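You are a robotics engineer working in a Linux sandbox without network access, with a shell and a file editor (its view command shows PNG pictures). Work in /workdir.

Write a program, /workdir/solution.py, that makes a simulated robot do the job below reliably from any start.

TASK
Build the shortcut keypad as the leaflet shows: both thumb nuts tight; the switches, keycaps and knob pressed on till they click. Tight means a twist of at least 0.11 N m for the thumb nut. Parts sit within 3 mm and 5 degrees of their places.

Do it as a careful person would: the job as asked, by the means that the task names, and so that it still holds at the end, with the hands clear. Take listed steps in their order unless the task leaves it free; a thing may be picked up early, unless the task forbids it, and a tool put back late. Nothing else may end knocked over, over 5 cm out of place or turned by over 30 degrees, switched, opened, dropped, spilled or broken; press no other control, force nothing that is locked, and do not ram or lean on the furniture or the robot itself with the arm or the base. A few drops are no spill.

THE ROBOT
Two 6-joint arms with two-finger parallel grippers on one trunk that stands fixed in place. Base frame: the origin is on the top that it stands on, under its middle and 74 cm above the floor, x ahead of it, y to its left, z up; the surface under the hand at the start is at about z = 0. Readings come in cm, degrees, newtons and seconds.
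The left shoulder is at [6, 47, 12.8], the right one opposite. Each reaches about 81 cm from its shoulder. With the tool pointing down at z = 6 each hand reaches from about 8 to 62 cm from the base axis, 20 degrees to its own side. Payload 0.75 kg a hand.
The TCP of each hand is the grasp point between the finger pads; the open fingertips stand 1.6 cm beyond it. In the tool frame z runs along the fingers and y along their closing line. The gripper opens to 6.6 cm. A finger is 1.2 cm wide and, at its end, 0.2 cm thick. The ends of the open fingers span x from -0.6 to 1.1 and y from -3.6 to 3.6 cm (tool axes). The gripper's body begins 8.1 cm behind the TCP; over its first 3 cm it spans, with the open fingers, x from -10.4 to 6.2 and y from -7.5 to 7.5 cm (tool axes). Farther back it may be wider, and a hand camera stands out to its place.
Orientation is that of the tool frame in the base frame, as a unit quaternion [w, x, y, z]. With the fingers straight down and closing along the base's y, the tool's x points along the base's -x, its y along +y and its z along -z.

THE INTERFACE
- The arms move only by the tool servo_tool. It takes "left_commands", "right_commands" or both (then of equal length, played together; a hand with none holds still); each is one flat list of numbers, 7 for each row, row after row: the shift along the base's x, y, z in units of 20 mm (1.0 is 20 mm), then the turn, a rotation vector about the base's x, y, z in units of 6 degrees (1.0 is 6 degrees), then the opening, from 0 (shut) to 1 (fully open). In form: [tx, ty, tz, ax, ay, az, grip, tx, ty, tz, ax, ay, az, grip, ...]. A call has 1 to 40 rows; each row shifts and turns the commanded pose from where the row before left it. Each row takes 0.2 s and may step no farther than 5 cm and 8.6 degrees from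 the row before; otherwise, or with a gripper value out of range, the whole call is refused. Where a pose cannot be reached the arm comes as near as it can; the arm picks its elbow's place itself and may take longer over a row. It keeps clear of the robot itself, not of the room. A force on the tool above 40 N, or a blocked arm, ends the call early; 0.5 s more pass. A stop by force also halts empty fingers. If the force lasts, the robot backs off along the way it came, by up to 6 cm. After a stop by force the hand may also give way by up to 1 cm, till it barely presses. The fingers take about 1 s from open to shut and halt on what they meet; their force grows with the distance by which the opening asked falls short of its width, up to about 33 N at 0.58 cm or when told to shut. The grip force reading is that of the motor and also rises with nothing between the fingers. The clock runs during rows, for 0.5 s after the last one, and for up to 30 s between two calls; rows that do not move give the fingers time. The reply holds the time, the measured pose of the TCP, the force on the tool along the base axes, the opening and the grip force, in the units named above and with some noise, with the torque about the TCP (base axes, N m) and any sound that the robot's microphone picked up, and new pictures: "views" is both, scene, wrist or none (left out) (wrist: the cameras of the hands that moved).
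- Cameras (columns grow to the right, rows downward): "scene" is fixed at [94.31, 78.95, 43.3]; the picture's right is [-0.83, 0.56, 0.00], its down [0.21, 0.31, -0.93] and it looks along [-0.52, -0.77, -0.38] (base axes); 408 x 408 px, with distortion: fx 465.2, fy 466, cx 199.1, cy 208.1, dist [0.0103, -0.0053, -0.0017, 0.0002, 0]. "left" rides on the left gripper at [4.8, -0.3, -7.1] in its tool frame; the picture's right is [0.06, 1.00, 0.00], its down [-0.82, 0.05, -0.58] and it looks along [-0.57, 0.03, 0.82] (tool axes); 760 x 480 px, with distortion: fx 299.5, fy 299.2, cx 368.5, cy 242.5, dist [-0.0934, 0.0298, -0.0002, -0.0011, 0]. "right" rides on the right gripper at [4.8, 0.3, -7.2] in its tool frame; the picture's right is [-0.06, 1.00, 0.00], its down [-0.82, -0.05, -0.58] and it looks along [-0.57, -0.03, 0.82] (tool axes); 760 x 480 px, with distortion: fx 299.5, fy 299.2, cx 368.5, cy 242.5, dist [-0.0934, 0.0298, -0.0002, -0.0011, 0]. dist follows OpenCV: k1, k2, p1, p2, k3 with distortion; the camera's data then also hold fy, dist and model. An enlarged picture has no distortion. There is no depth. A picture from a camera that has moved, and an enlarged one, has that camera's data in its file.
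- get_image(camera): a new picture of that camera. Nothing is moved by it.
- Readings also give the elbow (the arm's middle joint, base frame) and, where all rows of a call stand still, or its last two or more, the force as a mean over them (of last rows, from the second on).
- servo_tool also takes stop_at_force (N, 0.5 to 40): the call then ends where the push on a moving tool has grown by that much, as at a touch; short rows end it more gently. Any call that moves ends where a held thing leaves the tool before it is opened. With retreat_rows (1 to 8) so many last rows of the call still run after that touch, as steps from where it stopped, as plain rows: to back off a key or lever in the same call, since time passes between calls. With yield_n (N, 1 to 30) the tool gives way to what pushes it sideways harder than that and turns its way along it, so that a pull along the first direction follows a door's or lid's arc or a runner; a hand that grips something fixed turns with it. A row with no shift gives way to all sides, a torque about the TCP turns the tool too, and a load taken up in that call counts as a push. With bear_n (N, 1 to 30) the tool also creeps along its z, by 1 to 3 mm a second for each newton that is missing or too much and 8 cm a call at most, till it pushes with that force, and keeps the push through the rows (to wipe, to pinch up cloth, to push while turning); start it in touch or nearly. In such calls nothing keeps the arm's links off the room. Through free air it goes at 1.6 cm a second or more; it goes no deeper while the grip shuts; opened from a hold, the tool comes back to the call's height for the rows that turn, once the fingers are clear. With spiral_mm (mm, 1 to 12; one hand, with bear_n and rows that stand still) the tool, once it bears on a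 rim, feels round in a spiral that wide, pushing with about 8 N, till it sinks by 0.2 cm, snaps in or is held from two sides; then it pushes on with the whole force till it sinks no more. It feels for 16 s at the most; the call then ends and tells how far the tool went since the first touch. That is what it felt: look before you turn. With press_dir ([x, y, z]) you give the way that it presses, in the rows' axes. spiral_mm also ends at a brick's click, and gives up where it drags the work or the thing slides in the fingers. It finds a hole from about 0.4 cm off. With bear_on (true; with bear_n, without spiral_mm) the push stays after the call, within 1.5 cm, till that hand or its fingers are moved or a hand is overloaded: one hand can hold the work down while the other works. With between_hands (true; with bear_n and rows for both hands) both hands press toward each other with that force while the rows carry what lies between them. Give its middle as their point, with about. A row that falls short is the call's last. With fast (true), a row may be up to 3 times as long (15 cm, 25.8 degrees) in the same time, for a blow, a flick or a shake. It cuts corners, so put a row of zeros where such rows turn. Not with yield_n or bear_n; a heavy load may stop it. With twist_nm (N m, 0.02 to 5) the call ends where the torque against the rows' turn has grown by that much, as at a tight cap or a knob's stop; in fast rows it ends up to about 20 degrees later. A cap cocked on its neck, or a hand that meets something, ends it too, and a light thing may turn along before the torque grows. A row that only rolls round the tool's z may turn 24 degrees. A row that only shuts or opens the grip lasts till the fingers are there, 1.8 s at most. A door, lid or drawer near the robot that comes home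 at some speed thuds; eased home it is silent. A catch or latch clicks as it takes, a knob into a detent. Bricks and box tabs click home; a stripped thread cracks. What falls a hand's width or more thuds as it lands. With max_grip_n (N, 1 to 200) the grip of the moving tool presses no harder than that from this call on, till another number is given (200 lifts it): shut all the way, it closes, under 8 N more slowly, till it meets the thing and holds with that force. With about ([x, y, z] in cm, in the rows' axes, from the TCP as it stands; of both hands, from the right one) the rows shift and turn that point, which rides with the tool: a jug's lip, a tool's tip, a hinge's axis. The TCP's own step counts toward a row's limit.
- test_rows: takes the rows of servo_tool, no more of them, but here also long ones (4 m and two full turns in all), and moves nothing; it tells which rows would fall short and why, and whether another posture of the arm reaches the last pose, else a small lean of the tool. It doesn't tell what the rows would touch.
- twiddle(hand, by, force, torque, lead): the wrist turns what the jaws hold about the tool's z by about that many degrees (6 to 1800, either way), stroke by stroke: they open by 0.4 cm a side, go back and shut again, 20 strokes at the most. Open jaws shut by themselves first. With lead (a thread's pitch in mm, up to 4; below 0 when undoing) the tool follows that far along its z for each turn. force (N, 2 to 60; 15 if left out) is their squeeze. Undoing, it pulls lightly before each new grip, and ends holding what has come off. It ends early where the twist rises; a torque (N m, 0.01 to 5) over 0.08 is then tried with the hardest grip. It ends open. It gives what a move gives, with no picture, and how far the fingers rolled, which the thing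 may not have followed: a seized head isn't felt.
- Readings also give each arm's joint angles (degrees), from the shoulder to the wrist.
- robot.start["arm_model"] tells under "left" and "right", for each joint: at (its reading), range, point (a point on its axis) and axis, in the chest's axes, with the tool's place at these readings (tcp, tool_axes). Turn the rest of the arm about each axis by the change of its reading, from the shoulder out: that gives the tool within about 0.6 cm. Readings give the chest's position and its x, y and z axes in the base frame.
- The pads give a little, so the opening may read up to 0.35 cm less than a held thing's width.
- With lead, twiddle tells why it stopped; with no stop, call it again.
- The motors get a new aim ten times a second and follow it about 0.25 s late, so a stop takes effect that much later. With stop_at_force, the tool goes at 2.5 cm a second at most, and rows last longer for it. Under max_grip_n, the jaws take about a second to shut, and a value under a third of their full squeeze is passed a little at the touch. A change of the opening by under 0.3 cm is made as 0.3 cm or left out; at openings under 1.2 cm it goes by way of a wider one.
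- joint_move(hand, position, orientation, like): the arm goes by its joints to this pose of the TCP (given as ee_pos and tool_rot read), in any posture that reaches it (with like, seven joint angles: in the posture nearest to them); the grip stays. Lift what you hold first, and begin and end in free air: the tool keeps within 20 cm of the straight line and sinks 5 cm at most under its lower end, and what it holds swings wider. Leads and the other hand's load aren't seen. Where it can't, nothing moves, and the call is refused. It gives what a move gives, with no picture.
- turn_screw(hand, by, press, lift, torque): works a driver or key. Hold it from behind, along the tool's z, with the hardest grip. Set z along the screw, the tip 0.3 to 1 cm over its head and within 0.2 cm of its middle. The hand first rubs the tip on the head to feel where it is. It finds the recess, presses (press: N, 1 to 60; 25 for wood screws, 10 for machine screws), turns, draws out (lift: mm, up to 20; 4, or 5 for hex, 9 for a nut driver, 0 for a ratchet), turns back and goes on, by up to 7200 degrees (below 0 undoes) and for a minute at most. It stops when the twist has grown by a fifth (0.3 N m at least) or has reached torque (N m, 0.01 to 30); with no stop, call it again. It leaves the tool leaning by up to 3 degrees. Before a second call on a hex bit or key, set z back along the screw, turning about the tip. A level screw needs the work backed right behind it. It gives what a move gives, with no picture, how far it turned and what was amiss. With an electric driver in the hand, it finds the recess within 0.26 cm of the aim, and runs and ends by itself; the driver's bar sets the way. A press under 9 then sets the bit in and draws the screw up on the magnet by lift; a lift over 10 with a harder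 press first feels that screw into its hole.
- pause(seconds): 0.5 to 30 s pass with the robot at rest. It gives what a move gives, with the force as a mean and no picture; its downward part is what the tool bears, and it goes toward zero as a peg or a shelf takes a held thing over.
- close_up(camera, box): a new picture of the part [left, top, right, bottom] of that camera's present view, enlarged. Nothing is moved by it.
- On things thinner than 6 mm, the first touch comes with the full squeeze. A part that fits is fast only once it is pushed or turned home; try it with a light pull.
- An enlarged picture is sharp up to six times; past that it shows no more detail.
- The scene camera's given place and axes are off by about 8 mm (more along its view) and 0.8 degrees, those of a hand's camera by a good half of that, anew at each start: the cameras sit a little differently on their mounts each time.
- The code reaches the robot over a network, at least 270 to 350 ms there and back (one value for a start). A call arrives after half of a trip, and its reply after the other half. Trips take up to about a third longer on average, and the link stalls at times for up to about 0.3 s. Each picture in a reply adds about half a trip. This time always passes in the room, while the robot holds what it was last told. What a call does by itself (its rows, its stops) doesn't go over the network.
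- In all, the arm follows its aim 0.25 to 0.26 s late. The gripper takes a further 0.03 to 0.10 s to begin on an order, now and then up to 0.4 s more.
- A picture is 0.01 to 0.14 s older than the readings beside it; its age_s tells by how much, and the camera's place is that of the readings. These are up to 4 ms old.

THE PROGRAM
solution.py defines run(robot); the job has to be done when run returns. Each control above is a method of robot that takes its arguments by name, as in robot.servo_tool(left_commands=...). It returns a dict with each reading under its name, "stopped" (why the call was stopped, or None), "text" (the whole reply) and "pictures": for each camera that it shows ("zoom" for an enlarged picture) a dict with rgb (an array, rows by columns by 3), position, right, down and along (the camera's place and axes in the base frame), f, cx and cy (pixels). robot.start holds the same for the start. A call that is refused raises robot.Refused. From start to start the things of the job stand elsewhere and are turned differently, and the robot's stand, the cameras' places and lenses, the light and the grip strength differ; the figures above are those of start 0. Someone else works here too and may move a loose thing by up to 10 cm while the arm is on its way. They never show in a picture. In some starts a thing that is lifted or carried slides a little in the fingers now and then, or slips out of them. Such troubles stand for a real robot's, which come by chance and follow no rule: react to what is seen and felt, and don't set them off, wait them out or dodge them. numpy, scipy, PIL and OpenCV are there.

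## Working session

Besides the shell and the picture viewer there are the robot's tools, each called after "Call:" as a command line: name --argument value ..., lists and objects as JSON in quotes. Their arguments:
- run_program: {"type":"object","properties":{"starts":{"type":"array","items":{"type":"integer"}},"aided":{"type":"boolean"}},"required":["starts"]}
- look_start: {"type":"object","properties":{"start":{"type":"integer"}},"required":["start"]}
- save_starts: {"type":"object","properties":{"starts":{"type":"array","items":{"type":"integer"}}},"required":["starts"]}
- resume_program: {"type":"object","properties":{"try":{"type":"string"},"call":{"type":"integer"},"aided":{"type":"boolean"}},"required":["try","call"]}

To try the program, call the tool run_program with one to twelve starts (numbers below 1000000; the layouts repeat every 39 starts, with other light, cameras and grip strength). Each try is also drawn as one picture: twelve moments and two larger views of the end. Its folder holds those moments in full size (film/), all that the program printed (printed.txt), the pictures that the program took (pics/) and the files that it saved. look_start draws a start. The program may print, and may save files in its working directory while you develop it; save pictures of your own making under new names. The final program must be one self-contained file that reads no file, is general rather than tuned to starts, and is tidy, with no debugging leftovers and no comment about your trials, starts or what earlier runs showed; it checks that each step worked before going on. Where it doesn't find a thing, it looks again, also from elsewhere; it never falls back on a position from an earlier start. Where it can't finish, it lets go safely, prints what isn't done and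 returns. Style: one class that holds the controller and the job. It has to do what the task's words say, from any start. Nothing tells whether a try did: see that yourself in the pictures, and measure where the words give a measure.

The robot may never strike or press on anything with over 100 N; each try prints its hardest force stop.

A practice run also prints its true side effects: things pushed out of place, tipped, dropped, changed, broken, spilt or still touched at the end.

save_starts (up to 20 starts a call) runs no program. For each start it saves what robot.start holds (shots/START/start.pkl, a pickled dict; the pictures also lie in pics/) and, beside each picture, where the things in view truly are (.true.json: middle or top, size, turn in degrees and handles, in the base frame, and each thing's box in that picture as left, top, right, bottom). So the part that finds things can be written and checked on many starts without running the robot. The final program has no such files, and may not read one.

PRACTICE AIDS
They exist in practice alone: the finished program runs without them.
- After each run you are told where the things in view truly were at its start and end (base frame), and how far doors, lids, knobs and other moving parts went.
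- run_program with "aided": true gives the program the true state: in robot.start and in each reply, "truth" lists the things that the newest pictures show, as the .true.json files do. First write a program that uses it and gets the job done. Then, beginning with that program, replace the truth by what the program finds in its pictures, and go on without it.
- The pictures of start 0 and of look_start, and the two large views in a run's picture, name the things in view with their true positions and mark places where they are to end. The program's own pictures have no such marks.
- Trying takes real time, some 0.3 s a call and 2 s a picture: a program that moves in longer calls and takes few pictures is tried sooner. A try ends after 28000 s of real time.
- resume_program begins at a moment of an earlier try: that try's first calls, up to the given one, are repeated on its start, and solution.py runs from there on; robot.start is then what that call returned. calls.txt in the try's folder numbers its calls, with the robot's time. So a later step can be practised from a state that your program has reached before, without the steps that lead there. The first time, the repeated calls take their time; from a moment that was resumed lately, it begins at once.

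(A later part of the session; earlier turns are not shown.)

```bash
cd /workdir; wc -l src/* dev_hooks.py xcommon.py x3.py 2>/dev/null; ls; ls dev
```

```text
  121 src/a_geometry.py
   98 src/b_shapes.py
  182 src/c_vision.py
  201 src/d_control.py
   59 src/dev_hooks.py
   35 src/x1.py
   21 src/x2.py
   50 src/x3.py
   20 src/x4.py
   13 src/x5.py
   17 src/x6.py
   24 src/xcommon.py
  841 total
__pycache__
dev
pics
runs
shots
solution.py
src
start0
ba.py
ba2.py
core0.py
eng.py
errA.pkl
grid.py
k1.py
k2.py
k3.py
k4.py
k5.py
k6.py
kin.py
lay.py
lay2.py
lib.py
m.png
m0.png
m1.png
m2.png
m3.png
mk.sh
mont.py
plan1.py
t1.py
t10.py
t2.py
t3.py
t4.py
t5.py
t6.py
t7.py
t8.py
t9.py
top.py
truth.py
```

```bash
cd /workdir; cat src/a_geometry.py src/b_shapes.py
```

```text
"""Builds the shortcut keypad with two arms, finding every part by fitting its shape to the hand cameras' pictures.

Lengths are in cm. A pose is a 4 x 4 matrix. A part's frame lies in the middle of its underside, with z up and,
for the long parts, x toward the knob's end.
"""
from types import SimpleNamespace as Record

import cv2
import numpy as np
from numpy.linalg import inv, norm
from scipy.spatial import ConvexHull
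from scipy.spatial.transform import Rotation

UP = np.array([0, 0, 1.0])
DOWN = np.diag([-1.0, 1, -1])


# ---------------------------------------------------------------- poses

def turn(vector):
    """The rotation matrix of a rotation vector."""
    return cv2.Rodrigues(np.asarray(vector, float))[0]


def turn_of(rotation):
    return Rotation.from_matrix(rotation).as_rotvec()


def pose(position=(0, 0, 0), rotation=None):
    matrix = np.eye(4)
    matrix[:3, 3] = position
    if rotation is not None:
        matrix[:3, :3] = rotation
    return matrix


def flat(x=0.0, y=0.0, z=0.0, yaw=0.0):
    return pose((x, y, z), turn(UP * np.radians(yaw)))


def yaw_of(frame):
    return np.degrees(np.arctan2(frame[1, 0] - frame[0, 1], frame[0, 0] + frame[1, 1]))


def lean_of(frame):
    return np.degrees(np.arccos(np.clip(abs(frame[2, 2]), 0, 1)))


def raised(frame, height):
    return pose(UP * height) @ frame


def carry(frame, points):
    return np.asarray(points, float) @ frame[:3, :3].T + frame[:3, 3]


def between(first, second):
    """Shift and turn from one pose to another, in the first one's axes."""
    change = inv(first) @ second
    return np.r_[change[:3, 3], turn_of(change[:3, :3])]


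def stepped(frame, change):
    return frame @ pose(change[:3], turn(change[3:]))


def wrap(angle, period=360):
    return (angle + period / 2) % period - period / 2


def righting(axis):
    """The smallest rotation vector that stands an axis upright."""
    across = np.cross(axis, UP)
    return across * np.arctan2(norm(across), axis[2]) / (norm(across) + 1e-12)


def facing(yaw, tilt=0.0):
    """A tool pointing down whose camera looks toward yaw; a positive tilt swings the wrist that way too."""
    return turn(UP * np.radians(yaw)) @ turn((0, np.radians(tilt), 0)) @ DOWN


def pinching(point, yaw, tilt=0.0):
    """The tool pose that has the middle of the fingertips at a point."""
    return pose(point, facing(yaw, tilt)) @ flat(-PAD_MIDDLE, 0, -FINGERTIP)


# ---------------------------------------------------------------- the arm

UPPER_ARM, FOREARM, HAND_LENGTH = np.array([5.955, 0, 30]), 30.0, 19.97
FULL_OPENING = 6.6
ROLL_LIMIT = 166


def chain(shoulder, joints):
    """The tool's pose and the Jacobian at these joint angles."""
    links = (UP * 0, UPPER_ARM, UP * FOREARM, UP * 0, UP * 0, UP * HAND_LENGTH)
    rotation, point, points, axes = np.eye(3), shoulder, [], []
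    for axis, angle, link in zip(np.eye(3)[[2, 1, 1, 2, 1, 2]], joints, links):
        points.append(point)
        axes.append(rotation @ axis)
        rotation = rotation @ turn(axis * angle)
        point = point + rotation @ link
    return pose(point, rotation), np.vstack([np.cross(axes, point - np.array(points)).T, np.transpose(axes)])


def arm_angles(wrist):
    """Waist, shoulder and elbow angles for wrist positions measured from the shoulder."""
    upper, crook = norm(UPPER_ARM), np.arctan2(UPPER_ARM[0], UPPER_ARM[2])
    x, y, z = np.moveaxis(wrist, -1, 0)
    bend = np.arccos(np.clip((x * x + y * y + z * z - upper ** 2 - FOREARM ** 2) / (2 * upper * FOREARM), -1, 0.995))
    rise = np.arctan2(np.hypot(x, y), z) - np.arctan2(FOREARM * np.sin(bend), upper + FOREARM * np.cos(bend))
    return np.arctan2(y, x), rise - crook, bend + crook


def joints_for(shoulder, tool):
    waist, rise, bend = arm_angles(tool[:3, 3] - HAND_LENGTH * tool[:3, 2] - shoulder)
    rest = (turn(UP * waist) @ turn((0, rise + bend, 0))).T @ tool[:3, :3]
    return np.array([waist, rise, bend, np.arctan2(rest[1, 2], rest[0, 2]), np.arccos(rest[2, 2]),
                     np.arctan2(rest[2, 1], -rest[2, 0])])


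# ---------------------------------------------------------------- shapes: lists of convex solids and flat marks

def oblong(length, width, z, x=0.0, y=0.0):
    return np.array([(x + a * length / 2, y + b * width / 2, z) for a, b in ((1, 1), (-1, 1), (-1, -1), (1, -1))])


def circle(diameter, z, x=0.0, y=0.0, sides=24):
    angle = (np.arange(sides) + 0.5) * 2 * np.pi / sides
    return np.c_[x + diameter / 2 * np.cos(angle), y + diameter / 2 * np.sin(angle), np.full(sides, float(z))]


def rounded(length, width, radius, z):
    corner = circle(2 * radius, z, sides=16)
    return corner + np.sign(corner) * (length / 2 - radius, width / 2 - radius, 0)


def solid(paint, *rings, creases=False, hollow=False, silent=False):
    """The hull of some rings. Each edge holds its ends, its two faces' normals and a point on its inner side."""
    points = np.vstack(rings)
    hull = ConvexHull(points)
    normals = hull.equations[:, :3]
    edges = [(*points[np.delete(corners, k)], normals[i], normals[j], points.mean(0))
             for i, (corners, neighbours) in enumerate(zip(hull.simplices, hull.neighbors))
             for k, j in enumerate(neighbours) if i < j and normals[i] @ normals[j] < 0.9999]
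    return Record(paint=paint, planes=np.unique(hull.equations.round(5), axis=0), points=points, creases=creases,
                  hollow=hollow, edges=np.array(edges)[:0 if silent else None])


def block(paint, xs, ys, zs, **options):
    return solid(paint, [(x, y, z) for x in xs for y in ys for z in zs], **options)


def mark(paint, ring, hole=False, creases=False):
    middle = ring.mean(0)
    edges = [(a, b, UP, UP * creases, a + b - middle if hole else middle) for a, b in zip(ring, np.roll(ring, -1, 0))]
    return Record(paint=paint, planes=None, points=ring, creases=creases, edges=np.array(edges))


STUDS = ((8.6, 0.5), (-8.6, 0.5))
KEYS = dict(red=-5.4, yellow=-3.0, green=-0.6, blue=1.8)
DIAL = 5.08
STUD_TOP, PLATE_TOP, TRAY_FLOOR = 3.2, 2.3, 0.45


def case_shape():
    pieces = [block('purple', (-10.18, 10.18), (-2.685, 2.685), (0.2, 0.45))]
    for x, y in STUDS:
        end = np.sign(x)
        pieces += [block('purple', (end * 9.81, end * 10.18), (-2.685, 2.685), (0.2, 1.8), creases=True),
                   block('purple', (end * 5.56, end * 5.87), (-1.15, 1.15), (0.45, 1), creases=True),
                   solid('purple', circle(1.4, 0.45, x, y, 12), circle(1.4, 1.6, x, y, 12)),
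                   solid('grey', *(circle(d, z, x, y, 12) for d, z in ((0.62, 1.6), (0.62, 2.98), (0.38, STUD_TOP))))]
        for side in (-1, 1):
            pieces += [block('purple', (end * 1.61, end * 9.81), (side * 2.315, side * 2.685), (0.2, 1.8), creases=True),
                       block('purple', (end * 3.61, end * 5.56), (side * 0.84, side * 1.15), (0.45, 1), creases=True)]
    return pieces


def board_shape():
    return [block('green', (-9.58, 9.58), (-2.13, 2.13), (0, 0.16)),
            *(mark('green', circle(0.69, 0.16, x, y, 12), hole=True) for x, y in STUDS),
            *(mark('green', circle(0.3, 0.16, x, 0, 8), hole=True) for x in KEYS.values()),
            solid('grey', oblong(1.2, 1.2, 0.16, DIAL), oblong(1.2, 1.2, 0.9, DIAL), silent=True),
            solid('grey', circle(0.6, 0.9, DIAL, 0, 12), circle(0.6, 1.78, DIAL, 0, 12), silent=True)]


def plate_shape():
    return [block('white', (-10.2, 10.2), (-2.695, 2.695), (0, 0.5), silent=True), mark('white', oblong(20.4, 5.39, 0.5)),
            *(mark('white', oblong(1.425, 1.425, 0.5, x), hole=True) for x in (*KEYS.values(), DIAL)),
            *(mark('white', circle(0.68, 0.5, x, y, 12), hole=True) for x, y in STUDS)]


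def finger_shape(side):
    """One finger about its inner face: the blade that shows as an outline, and the knuckle that only hides things."""
    blade = np.vstack([oblong(1.0, 0.175, 1.6, 0.333, 0.08), oblong(4.96, 2.61, -5.4, -0.29, 2.025)])
    knuckle = [(x, y, z) for x in (-3, 2.3) for y, z in ((1.3, -1.2), (4, -2), (5, -7), (1.3, -7))]
    return [solid('dark', blade * (1, side, 1)), solid('dark', np.multiply(knuckle, (1, side, 1)), silent=True)]


FINGERS = {side: finger_shape(side) for side in (-1, 1)}
FINGERTIP, PAD_MIDDLE = 1.6, 0.33
SHAPES = dict(
    case=case_shape(), board=board_shape(), plate=plate_shape(),
    weight=[solid('brass', oblong(11, 1.6, 0), oblong(11, 1.6, 0.94), oblong(10.88, 1.48, 1.0))],
    tray=[solid('grey', rounded(23.4, 21.4, 1.27, 0), rounded(24, 22, 1.27, 1.16), hollow=True)],
    nut=[solid('dark', circle(2.44, 0), circle(2.44, 1.27))],
    knob=[solid('orange', circle(2.38, 0), circle(2.38, 1.59), circle(2.06, 1.7))],
    switch=[solid('dark', oblong(1.35, 1.35, 0), oblong(1.35, 1.35, 0.5)),
            solid('dark', oblong(1.558, 1.558, 0.5), oblong(1.558, 1.558, 0.834), oblong(1.243, 1.243, 1.105), creases=True),
            mark('red', oblong(0.72, 0.72, 1.13)), block('red', (-0.2, 0.2), (-0.2, 0.2), (1.1, 1.5), silent=True)],
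    **{colour: [solid(colour, oblong(1.766, 1.766, 0), oblong(1.766, 1.766, 0.79), oblong(1.446, 1.446, 1.172), creases=True)]
       for colour in KEYS})


def jaws(tool, opening):
    return [(shape, tool @ flat(0, side * opening / 2)) for side, shape in FINGERS.items()]
```

```bash
cd /workdir; cat src/c_vision.py
```

```text
# ---------------------------------------------------------------- pictures

HUES = dict(purple=(268, 30, 0.37), green=(140, 35, 0.37), red=(0, 17, 0.5), yellow=(47, 14, 0.7), blue=(200, 25, 0.4),
            orange=(26, 12, 0.75), brass=(40, 22, 0.75))


def view_of(picture):
    rgb = cv2.GaussianBlur(picture['rgb'].astype(np.float32) / 255, (0, 0), 0.7)
    lens = np.array([[picture['f'], 0, picture['cx']], [0, picture.get('fy', picture['f']), picture['cy']], [0, 0, 1]])
    axes = Rotation.from_matrix(np.transpose([picture['right'], picture['down'], picture['along']])).as_matrix()
    return Record(rgb=rgb, hsv=cv2.cvtColor(rgb, cv2.COLOR_RGB2HSV), lens=lens, size=np.array(rgb.shape[1::-1]), maps={}, blockers=[],
                  dist=np.array(picture.get('dist', np.zeros(5)), float), pose=pose(picture['position'], axes))


def likeness(paint, hsv):
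    """Grows by about one from the surroundings to a surface of this paint."""
    hue, saturation, value = np.moveaxis(hsv, -1, 0)
    if paint in HUES:
        middle, span, vivid = HUES[paint]
        return (np.clip(2.5 - 1.5 * np.abs(wrap(hue - middle)) / span, 0, 1)
                * np.clip((saturation - 0.22) / (vivid - 0.22), 0, 1) * np.clip(value / 0.06 - 1, 0, 1))
    if paint == 'dark':
        return -1.4 * np.log(value + 0.03)
    if paint == 'grey':
        return np.clip((0.36 - saturation) / 0.15, 0, 1) * np.clip(value / 0.1 - 1, 0, 1)
    return 2 * np.log(value * (1 - saturation) + 0.05)


def paint_map(view, paint):
    if paint not in view.maps:
        view.maps[paint] = likeness(paint, view.hsv).astype(np.float32)
    return view.maps[paint]


def project(view, points):
    """Pixels of points given in the camera's frame."""
    x, y = (points[:, :2] / np.maximum(points[:, 2:], 0.3)).T
    k1, k2, p1, p2, k3 = view.dist
    r = np.minimum(x * x + y * y, 4)
    scale = 1 + r * (k1 + r * (k2 + r * k3))
    bent = np.c_[x * scale + 2 * p1 * x * y + p2 * (r + 2 * x * x), y * scale + p1 * (r + 2 * y * y) + 2 * p2 * x * y]
    return bent * np.diag(view.lens)[:2] + view.lens[:2, 2]


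def rays(view, pixels):
    pixels = np.asarray(pixels, float).reshape(-1, 1, 2)
    plain = cv2.undistortPointsIter(pixels, view.lens, view.dist, None, None, (cv2.TERM_CRITERIA_COUNT, 12, 0))[:, 0]
    return np.c_[plain, np.ones(len(plain))]


def in_frame(view, pixels, border=4):
    return (pixels > border).all(-1) & (pixels < view.size - 1 - border).all(-1)


def lookup(image, pixels):
    pixels = pixels.astype(np.float32)
    return cv2.remap(image, pixels[..., 0], pixels[..., 1], cv2.INTER_LINEAR, borderMode=cv2.BORDER_REPLICATE)


def first_hits(directions, bodies):
    """Depth, body number and paint of the first solid that each ray from the camera meets."""
    depth, owner = np.full(len(directions), np.inf), np.full(len(directions), -1)
    paint = np.full(len(directions), '', 'U8')
    for index, (shape, place) in enumerate(bodies):
        local, eye = directions @ place[:3, :3], inv(place)[:3, 3]
        for piece in shape:
            if piece.planes is not None:
                slope = piece.planes[:, :3] @ local.T + 1e-12
                reach = -(piece.planes[:, :3] @ eye + piece.planes[:, 3])[:, None] / slope
                enter, leave = np.where(slope < 0, reach, 0).max(0), np.where(slope > 0, reach, np.inf).min(0)
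                surface = leave if piece.hollow else enter
                hit = (enter < leave) & (surface < depth)
                depth[hit], owner[hit], paint[hit] = surface[hit], index, piece.paint
    return depth, owner, paint


def outline(view, bodies, others, spacing=5.0):
    """Points along the visible edges of some bodies, with their pixels and outward normals in the picture."""
    parts = []
    for index, (shape, place) in enumerate(bodies):
        eye = inv(place)[:3, 3]
        for piece in shape:
            start, end, first, second, inner = piece.edges.transpose(1, 0, 2)
            front = [((eye - start) * normal).sum(1) > 0 for normal in (first, second)]
            crease = front[0] & front[1] & piece.creases & ((first * second).sum(1) < 0.95)
            use = (front[0] != front[1]) | crease
            start, end, inner = (carry(place, points[use]) for points in (start, end, inner))
            count = np.clip(norm(project(view, start) - project(view, end), axis=1) / spacing, 1, 80).astype(int)
            k = np.repeat(np.arange(len(start)), count)
            share = (np.arange(len(k)) - np.repeat(np.cumsum(count) - count, count) + 0.5) / count[k]
            parts.append((start[k] + share[:, None] * (end - start)[k], (end - start)[k], inner[k], crease[use][k],
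                          *(np.full(len(k), value) for value in (index, piece.planes is None, piece.paint))))
    columns = [np.concatenate(column) for column in zip(*parts)]
    shown = (columns[0][:, 2] > 1) & in_frame(view, project(view, columns[0]))
    if not shown.any():
        return None
    point, along, inner, crease, owner, marked, paint = (column[shown] for column in columns)
    at = project(view, point)
    tangent = project(view, point + 1e-3 * along) - at
    normal = tangent[:, ::-1] * (1, -1) / (norm(tangent, axis=1, keepdims=True) + 1e-12)
    normal *= np.sign(((at - project(view, point + 1e-3 * (inner - point))) * normal).sum(1))[:, None]
    hits = first_hits(rays(view, np.vstack([at - 2.5 * normal, at, at + 3 * normal])), [*bodies, *others])
    depth, whose, seen = (hit.reshape(3, -1) for hit in hits)
    free = depth > point[:, 2] - 0.05
    keep = free[1] & (whose[0] == owner) & (free[2] | (whose[2] == owner))
    keep &= crease | marked | ((seen[0] == paint) & (seen[2] != paint))
    if not (keep & ~crease).any():
        return None
    return Record(point=point[keep], at=at[keep], normal=normal[keep], paint=paint[keep], crease=crease[keep])


def painted(view, samples, pixels):
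    found = np.zeros(pixels.shape[:-1], np.float32)
    for paint in set(samples.paint):
        rows = samples.paint == paint
        found[rows] = lookup(paint_map(view, paint), pixels[rows])
    return found


def best_shift(view, samples, reach):
    """The shift of a whole outline that best puts its paints inside it and other colours outside."""
    grid = np.arange(-20, 21) * reach / 20
    shifts = np.stack(np.meshgrid(grid, grid), -1).reshape(-1, 2)
    at, gap = samples.at[:, None] + shifts, (2 + reach / 12) * samples.normal[:, None]
    score = np.clip(painted(view, samples, at - gap) - painted(view, samples, at + gap), -1, 1)[~samples.crease].mean(0)
    score = cv2.GaussianBlur(score.reshape(41, 41), (0, 0), 1).ravel()
    return shifts[np.argmax(score - 0.04 * (shifts ** 2).sum(1) / reach ** 2)]


def edge_offsets(view, samples, reach):
    """For each outline point: how far along its normal the picture shows a fitting edge, and how clearly."""
    steps = np.arange(-reach - 2.5, reach + 2.51, 0.5)
    at = samples.at[:, None] + steps[:, None] * samples.normal[:, None]
    aside = 1.5 * samples.normal[:, None, ::-1] * (1, -1)
    rgb = sum(lookup(view.rgb, at + k * aside) for k in (-1, 0, 1)) / 3
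    like = painted(view, samples, at)
    slope = norm(rgb[:, 6:-2] - rgb[:, 2:-6], axis=2)
    middle = slope[:, 1:-1]
    drop = np.where(samples.crease[:, None], 0.5 * (reach < 5), np.minimum(like[:, :-10] - like[:, 10:], 1))
    peaks = (middle >= slope[:, :-2]) & (middle > slope[:, 2:])
    score = np.sqrt(middle) * drop * peaks * (1 - 0.5 * (steps[5:-5] / reach) ** 2)
    best, rows = score.argmax(1), np.arange(len(score))
    before, peak, after = (slope[rows, best + k] for k in range(3))
    offset = steps[5 + best] + 0.25 * np.clip((before - after) / (before - 2 * peak + after - 1e-9), -1, 1)
    return offset, np.clip(score[rows, best] / 0.2, 0, 1) * (score[rows, best] > 0.04)


def fit(view, group, guess, spread, others=(), search=0, reaches=(12, 8, 5, 3, 2.5, 2), prior=None):
    """Lays a rigid group of (shape, place) onto the picture's edges; all poses are in the camera's frame.

    spread tells how far the prior may be off, in cm and degrees along the group's axes. The result's share is the
    part of the outline that the picture confirms.
    """
    prior = guess if prior is None else prior
    stiffness = np.diag(1 / np.r_[spread[:3], np.radians(spread[3:])] ** 2)
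    place = guess
    for reach in (0,) * bool(search) + tuple(reaches):
        samples = outline(view, [(shape, place @ at) for shape, at in group], others)
        if samples is None:
            return Record(pose=guess, share=0.0, count=0, samples=None)
        if reach:
            offset, trust = edge_offsets(view, samples, reach)
        else:
            offset, trust = samples.normal @ best_shift(view, samples, search), np.ones(len(samples.at))
        goal, local = samples.at + offset[:, None] * samples.normal, carry(inv(place), samples.point)
        scale, softening = (max(reach / 3, 0.6), 2 if reach < 5 else 1) if reach else (4, 0)

        def miss(frame):
            return ((project(view, carry(frame, local)) - goal) * samples.normal).sum(1)

        for _ in range(4):
            errors = miss(place)
            slopes = np.transpose([(miss(stepped(place, change)) - errors) / 1e-4 for change in np.eye(6) * 1e-4])
            weight = trust / (1 + (errors / scale) ** 2) ** softening / (2 * scale) ** 2
            curvature = slopes.T * weight @ slopes + stiffness
            pull = slopes.T @ (weight * errors) + stiffness @ between(prior, place)
            place = stepped(place, -np.linalg.solve(curvature, pull))
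    samples.good = (trust > 0) & (np.abs(miss(place)) < 1.2)
    return Record(pose=place, share=samples.good[~samples.crease].mean(), count=int(samples.good.sum()), samples=samples,
                  doubt=np.sqrt(np.diag(inv(curvature))))
```

```bash
cd /workdir; cat src/d_control.py
```

```text
# ---------------------------------------------------------------- the controller and the job

PLAY = np.radians([0.17, 0.95, 0.35, 0.17, 0.2, 0.17])
SCATTER = np.r_[[0.04] * 3, np.radians([0.2] * 3)]


class KeypadBuilder:
    def __init__(self, robot):
        self.robot, self.reply = robot, robot.start
        self.arms = {name: self.new_arm(name) for name in ('left', 'right')}
        self.left, self.right = self.arms.values()

    # ------------------------------------------------------------ readings

    def new_arm(self, name):
        shoulder = np.add(self.reply['chest position'], self.reply['arm_model'][name]['point'][1])
        arm = Record(name=name, shoulder=shoulder, grip=1.0, twist=np.zeros(3), lift=0.0, seen_from=None, held=None,
                     play=np.r_[PLAY, np.zeros(6)], doubt=np.diag(np.r_[PLAY / 3, np.radians([0.1] * 6), [0] * 6] ** 2))
        self.forget_aim(arm, 0.2)
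        view = view_of(self.reply['pictures'][name])
        arm.mount = inv(self.read(arm)) @ view.pose
        arm.camera = Record(lens=view.lens, dist=view.dist, size=view.size)
        arm.eye = self.find_fingers(view, inv(arm.mount), self.opening(arm))
        return arm

    def call(self, control, **arguments):
        self.reply = {**self.reply, **getattr(self.robot, control)(**arguments)}
        return self.reply

    def read(self, arm):
        w, x, y, z = self.reply[arm.name + '_tool_rot']
        return pose(self.reply[arm.name + '_ee_pos'], Rotation.from_quat([x, y, z, w]).as_matrix())

    def opening(self, arm):
        return self.reply[arm.name + '_opening']

    @staticmethod
    def heading(arm, frame):
        x, y, _ = frame[:3, 3] - arm.shoulder
        return np.degrees(np.arctan2(y, x))

    def corrected(self, arm, frame, sense=1):
        """Where the tool truly is at a reading (or, with sense -1, what is read at a true pose)."""
        twist = flat(yaw=self.heading(arm, frame))[:3, :3] @ arm.twist
        return pose(frame[:3, 3] + sense * arm.lift * UP, turn(sense * twist) @ frame[:3, :3])

    def tool(self, arm):
        return self.corrected(arm, self.read(arm))

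    # ------------------------------------------------------------ moving

    def forget_aim(self, arm, shift=0.6):
        """The commanded pose is only known to lie near the reading; the next moves tell where."""
        arm.aim = self.read(arm)
        arm.doubt[12:], arm.doubt[:, 12:] = 0, 0
        arm.doubt[12:, 12:] = np.diag(np.r_[[shift] * 3, np.radians([1.0] * 3)] ** 2)

    def waypoints(self, arm, start, goal, pace):
        """Poses along the straight line, easing in and out, rolling the way that the wrist allows."""
        ends = []
        for frame in (start, goal):
            tilt = righting(-frame[:3, 2])
            heading = self.heading(arm, frame)
            ends.append(np.r_[frame[:3, 3], tilt, heading + wrap(yaw_of(turn(tilt) @ frame[:3, :3] @ DOWN) - heading)])
        change = ends[1] - ends[0]
        angle = np.hypot(np.degrees(norm(change[3:6])), change[6])
        count = int(max(norm(change[:3]) / pace, angle / 7, 2 * norm(change[:3]) ** 0.5 - 1.5)) + 1
        speed = np.minimum(np.minimum(np.arange(1, count + 3), np.arange(count + 2, 0, -1)) ** 1.5, 4)
        states = ends[0] + (np.cumsum(speed) / speed.sum())[:, None] * change
        return [pose(state[:3], turn(-state[3:6]) @ facing(state[6])) for state in states]

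    def send(self, arm, aims, **options):
        """Plays a list of commanded poses, splitting steps that are too long."""
        rows = []
        for aim in aims:
            shift, twist = aim[:3, 3] - arm.aim[:3, 3], np.degrees(turn_of(aim[:3, :3] @ arm.aim[:3, :3].T))
            count = int(max(norm(shift) / 4.9, norm(twist) / 8.5)) + 1
            rows += [[*(shift / 2 / count), *(twist / 6 / count), arm.grip]] * count
            arm.aim = aim
        for first in range(0, len(rows), 40):
            commands = [float(value) for row in rows[first:first + 40] for value in row]
            if self.call('servo_tool', **{arm.name + '_commands': commands}, **options)['stopped']:
                self.forget_aim(arm)
                return False
        return True

    def move(self, arm, *goals, pace=2.5, touching=False):
        """Moves the tool through these true poses, leading each joint by the play that its friction causes."""
        start = self.read(arm)
        first = joints = joints_for(arm.shoulder, start)
        sense, aims = np.zeros(6), []
        for goal in goals:
            goal = self.corrected(arm, goal, -1)
            for waypoint in self.waypoints(arm, start, goal, pace):
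                wanted = joints_for(arm.shoulder, waypoint)
                sense = np.where(np.abs(wanted - joints) > 2e-5, np.sign(wanted - joints), sense)
                joints = wanted
                aims.append(chain(arm.shoulder, joints + sense * arm.play[:6] - arm.play[6:])[0])
            start = goal
        eased = aims[-1] if touching else chain(arm.shoulder, joints - arm.play[6:])[0]
        done = self.send(arm, aims + aims[-1:] * 2 + [eased])
        if done and not touching:
            self.learn_play(arm, first, sense, aims[-1])
        return done

    def learn_play(self, arm, before, sense, aim):
        """A Kalman filter on each joint's play and droop, and on the error of the commanded pose as reckoned."""
        tool = self.read(arm)
        joints = joints_for(arm.shoulder, tool)
        travel = np.degrees(norm((joints - before)[1:5]))
        drift = np.radians([0.003, 0.015, 0.008, 0.003, 0.003, 0.003, 0.008, 0.025, 0.02, 0.02, 0.02, 0.015])
        arm.doubt[:12, :12] += np.diag(drift ** 2) * (1 + travel)
        per_pose = inv(chain(arm.shoulder, joints)[1])
        moved = (sense != 0) & ((np.abs(joints - before) > np.radians(0.08)) | (PLAY < np.radians(0.25)))
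        slopes = np.c_[-np.diag(sense), np.eye(6), per_pose[:, :3], per_pose[:, 3:] @ tool[:3, :3]][moved]
        surprise = (joints - joints_for(arm.shoulder, aim))[moved] - slopes[:, :12] @ arm.play
        noise = (per_pose * SCATTER ** 2 @ per_pose.T + np.eye(6) * np.radians(0.07) ** 2)[np.ix_(moved, moved)]
        gain = arm.doubt @ slopes.T @ inv(slopes @ arm.doubt @ slopes.T + noise)
        change = gain @ surprise
        arm.doubt -= gain @ slopes @ arm.doubt
        arm.play += change[:12]
        arm.play[:6] = np.clip(arm.play[:6], PLAY / 3, PLAY * 2)
        arm.aim = pose(arm.aim[:3, 3] + change[12:15], arm.aim[:3, :3] @ turn(change[15:]))

    def settle(self, arm, goal, tolerance=0.1, tries=6, span=1.0, height=0.15):
        """Moves till the readings put the tool, and what reaches span from it, at the goal.

        The arm scatters by about half a millimetre, so a fine tolerance is met by trying again.
        """
        for attempt in range(tries + 1):
            tool = self.tool(arm)
            miss = goal[:3, :3].T @ (carry(tool, UP * FINGERTIP) - carry(goal, UP * FINGERTIP))
            twist = turn_of(tool[:3, :3] @ goal[:3, :3].T)
            shift = goal[:3, :3] @ miss
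            if np.hypot(norm(shift[:2]), 1.5 * span * twist[2]) < tolerance and abs(shift[2]) < height and norm(twist) < 0.02:
                return True
            if attempt < tries:
                kept = twist * (1, 1, 0) * min(1, 0.007 / (norm(twist[:2]) + 1e-9)) * (norm(shift) < 1.5)
                self.move(arm, pose(goal[:3, 3], turn(kept) @ goal[:3, :3]), pace=1.5)
        return False

    def set_opening(self, arm, width, **options):
        arm.grip = float(np.clip(width / FULL_OPENING, 0, 1))
        self.send(arm, [arm.aim] * 2, **options)
        return self.opening(arm)

    # ------------------------------------------------------------ seeing

    @staticmethod
    def find_fingers(view, guess, opening):
        """The tool's pose in its camera's frame, from the fingers' outlines."""
        spread = np.array([0.5, 0.5, 0.7, 0.4, 0.4, 0.4])
        rough = fit(view, jaws(np.eye(4), opening), guess, spread, search=36, reaches=(16, 12, 8, 5))
        return fit(view, jaws(np.eye(4), opening), rough.pose, spread, reaches=(5, 3, 2), prior=guess).pose

    def look(self, arm, around=None, width=None):
        """A picture from a hand's camera, enlarged to a field so many cm wide around a point if one is given."""
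        if around is None:
            view = view_of(self.robot.get_image(camera=arm.name)['pictures'][arm.name])
        else:
            whole, size = arm.camera, arm.camera.size
            point = carry(arm.eye @ inv(self.tool(arm)), [around])
            half = size / 2 * np.clip(width * whole.lens[0, 0] / point[0, 2] / size[0], 0.2, 0.9)
            middle = np.clip(project(whole, point)[0], half, size - half)
            box = [int(value) for value in (*(middle - half), *(middle + half))]
            view = view_of(self.robot.close_up(camera=arm.name, box=box)['pictures']['zoom'])
        view.arm, view.reading = arm, view.pose @ inv(arm.mount)
        view.blockers = jaws(arm.eye, self.opening(arm))
        view.pose = self.corrected(arm, view.reading) @ inv(arm.eye)
        return view

    def level(self, view, group, guess, slack=1.0, others=()):
        """Fits a large thing that lies flat, and corrects the hand's tilt and height by it."""
        arm = view.arm
        doubt = 3.0
        if arm.seen_from is not None:
            change = between(arm.seen_from, view.reading)
            tilted = np.degrees(norm(arm.seen_from[:3, 2] - view.reading[:3, 2]))
            doubt = min(doubt, 0.3 + 0.03 * norm(change[:3]) + 0.05 * tilted + 0.3 * abs(change[5]))
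        found = self.locate(view, group, guess, np.array([slack, slack, 0.25 * doubt, doubt, doubt, 4 * slack]), others)
        if found.share > 0.55 and found.count > 40:
            tool = self.corrected(arm, view.reading)
            twist = turn(righting(found.place[:3, 2])) @ tool[:3, :3] @ view.reading[:3, :3].T
            arm.twist = flat(yaw=-self.heading(arm, tool))[:3, :3] @ turn_of(twist)
            arm.lift += guess[2, 3] - (self.corrected(arm, view.reading) @ inv(arm.eye) @ found.pose)[2, 3]
            arm.seen_from = view.reading
            view.pose = self.corrected(arm, view.reading) @ inv(arm.eye)
            found.place = view.pose @ found.pose
        return found

    def locate(self, view, group, guess, spread, others=()):
        """Fits a group near its guessed place in the room."""
        to_camera = inv(view.pose)
        start = to_camera @ guess
        search = np.clip(2 * max(spread[:3]) * view.lens[0, 0] / norm(start[:3, 3]), 6, 120)
        reaches = [reach for reach in (30, 20, 12, 8) if reach < 0.7 * search] + [5, 3, 2.5, 2]
        others = view.blockers + [(shape, to_camera @ place) for shape, place in others]
        found = fit(view, group, start, spread, others, search, reaches)
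        found.place = view.pose @ found.pose
        return found
```

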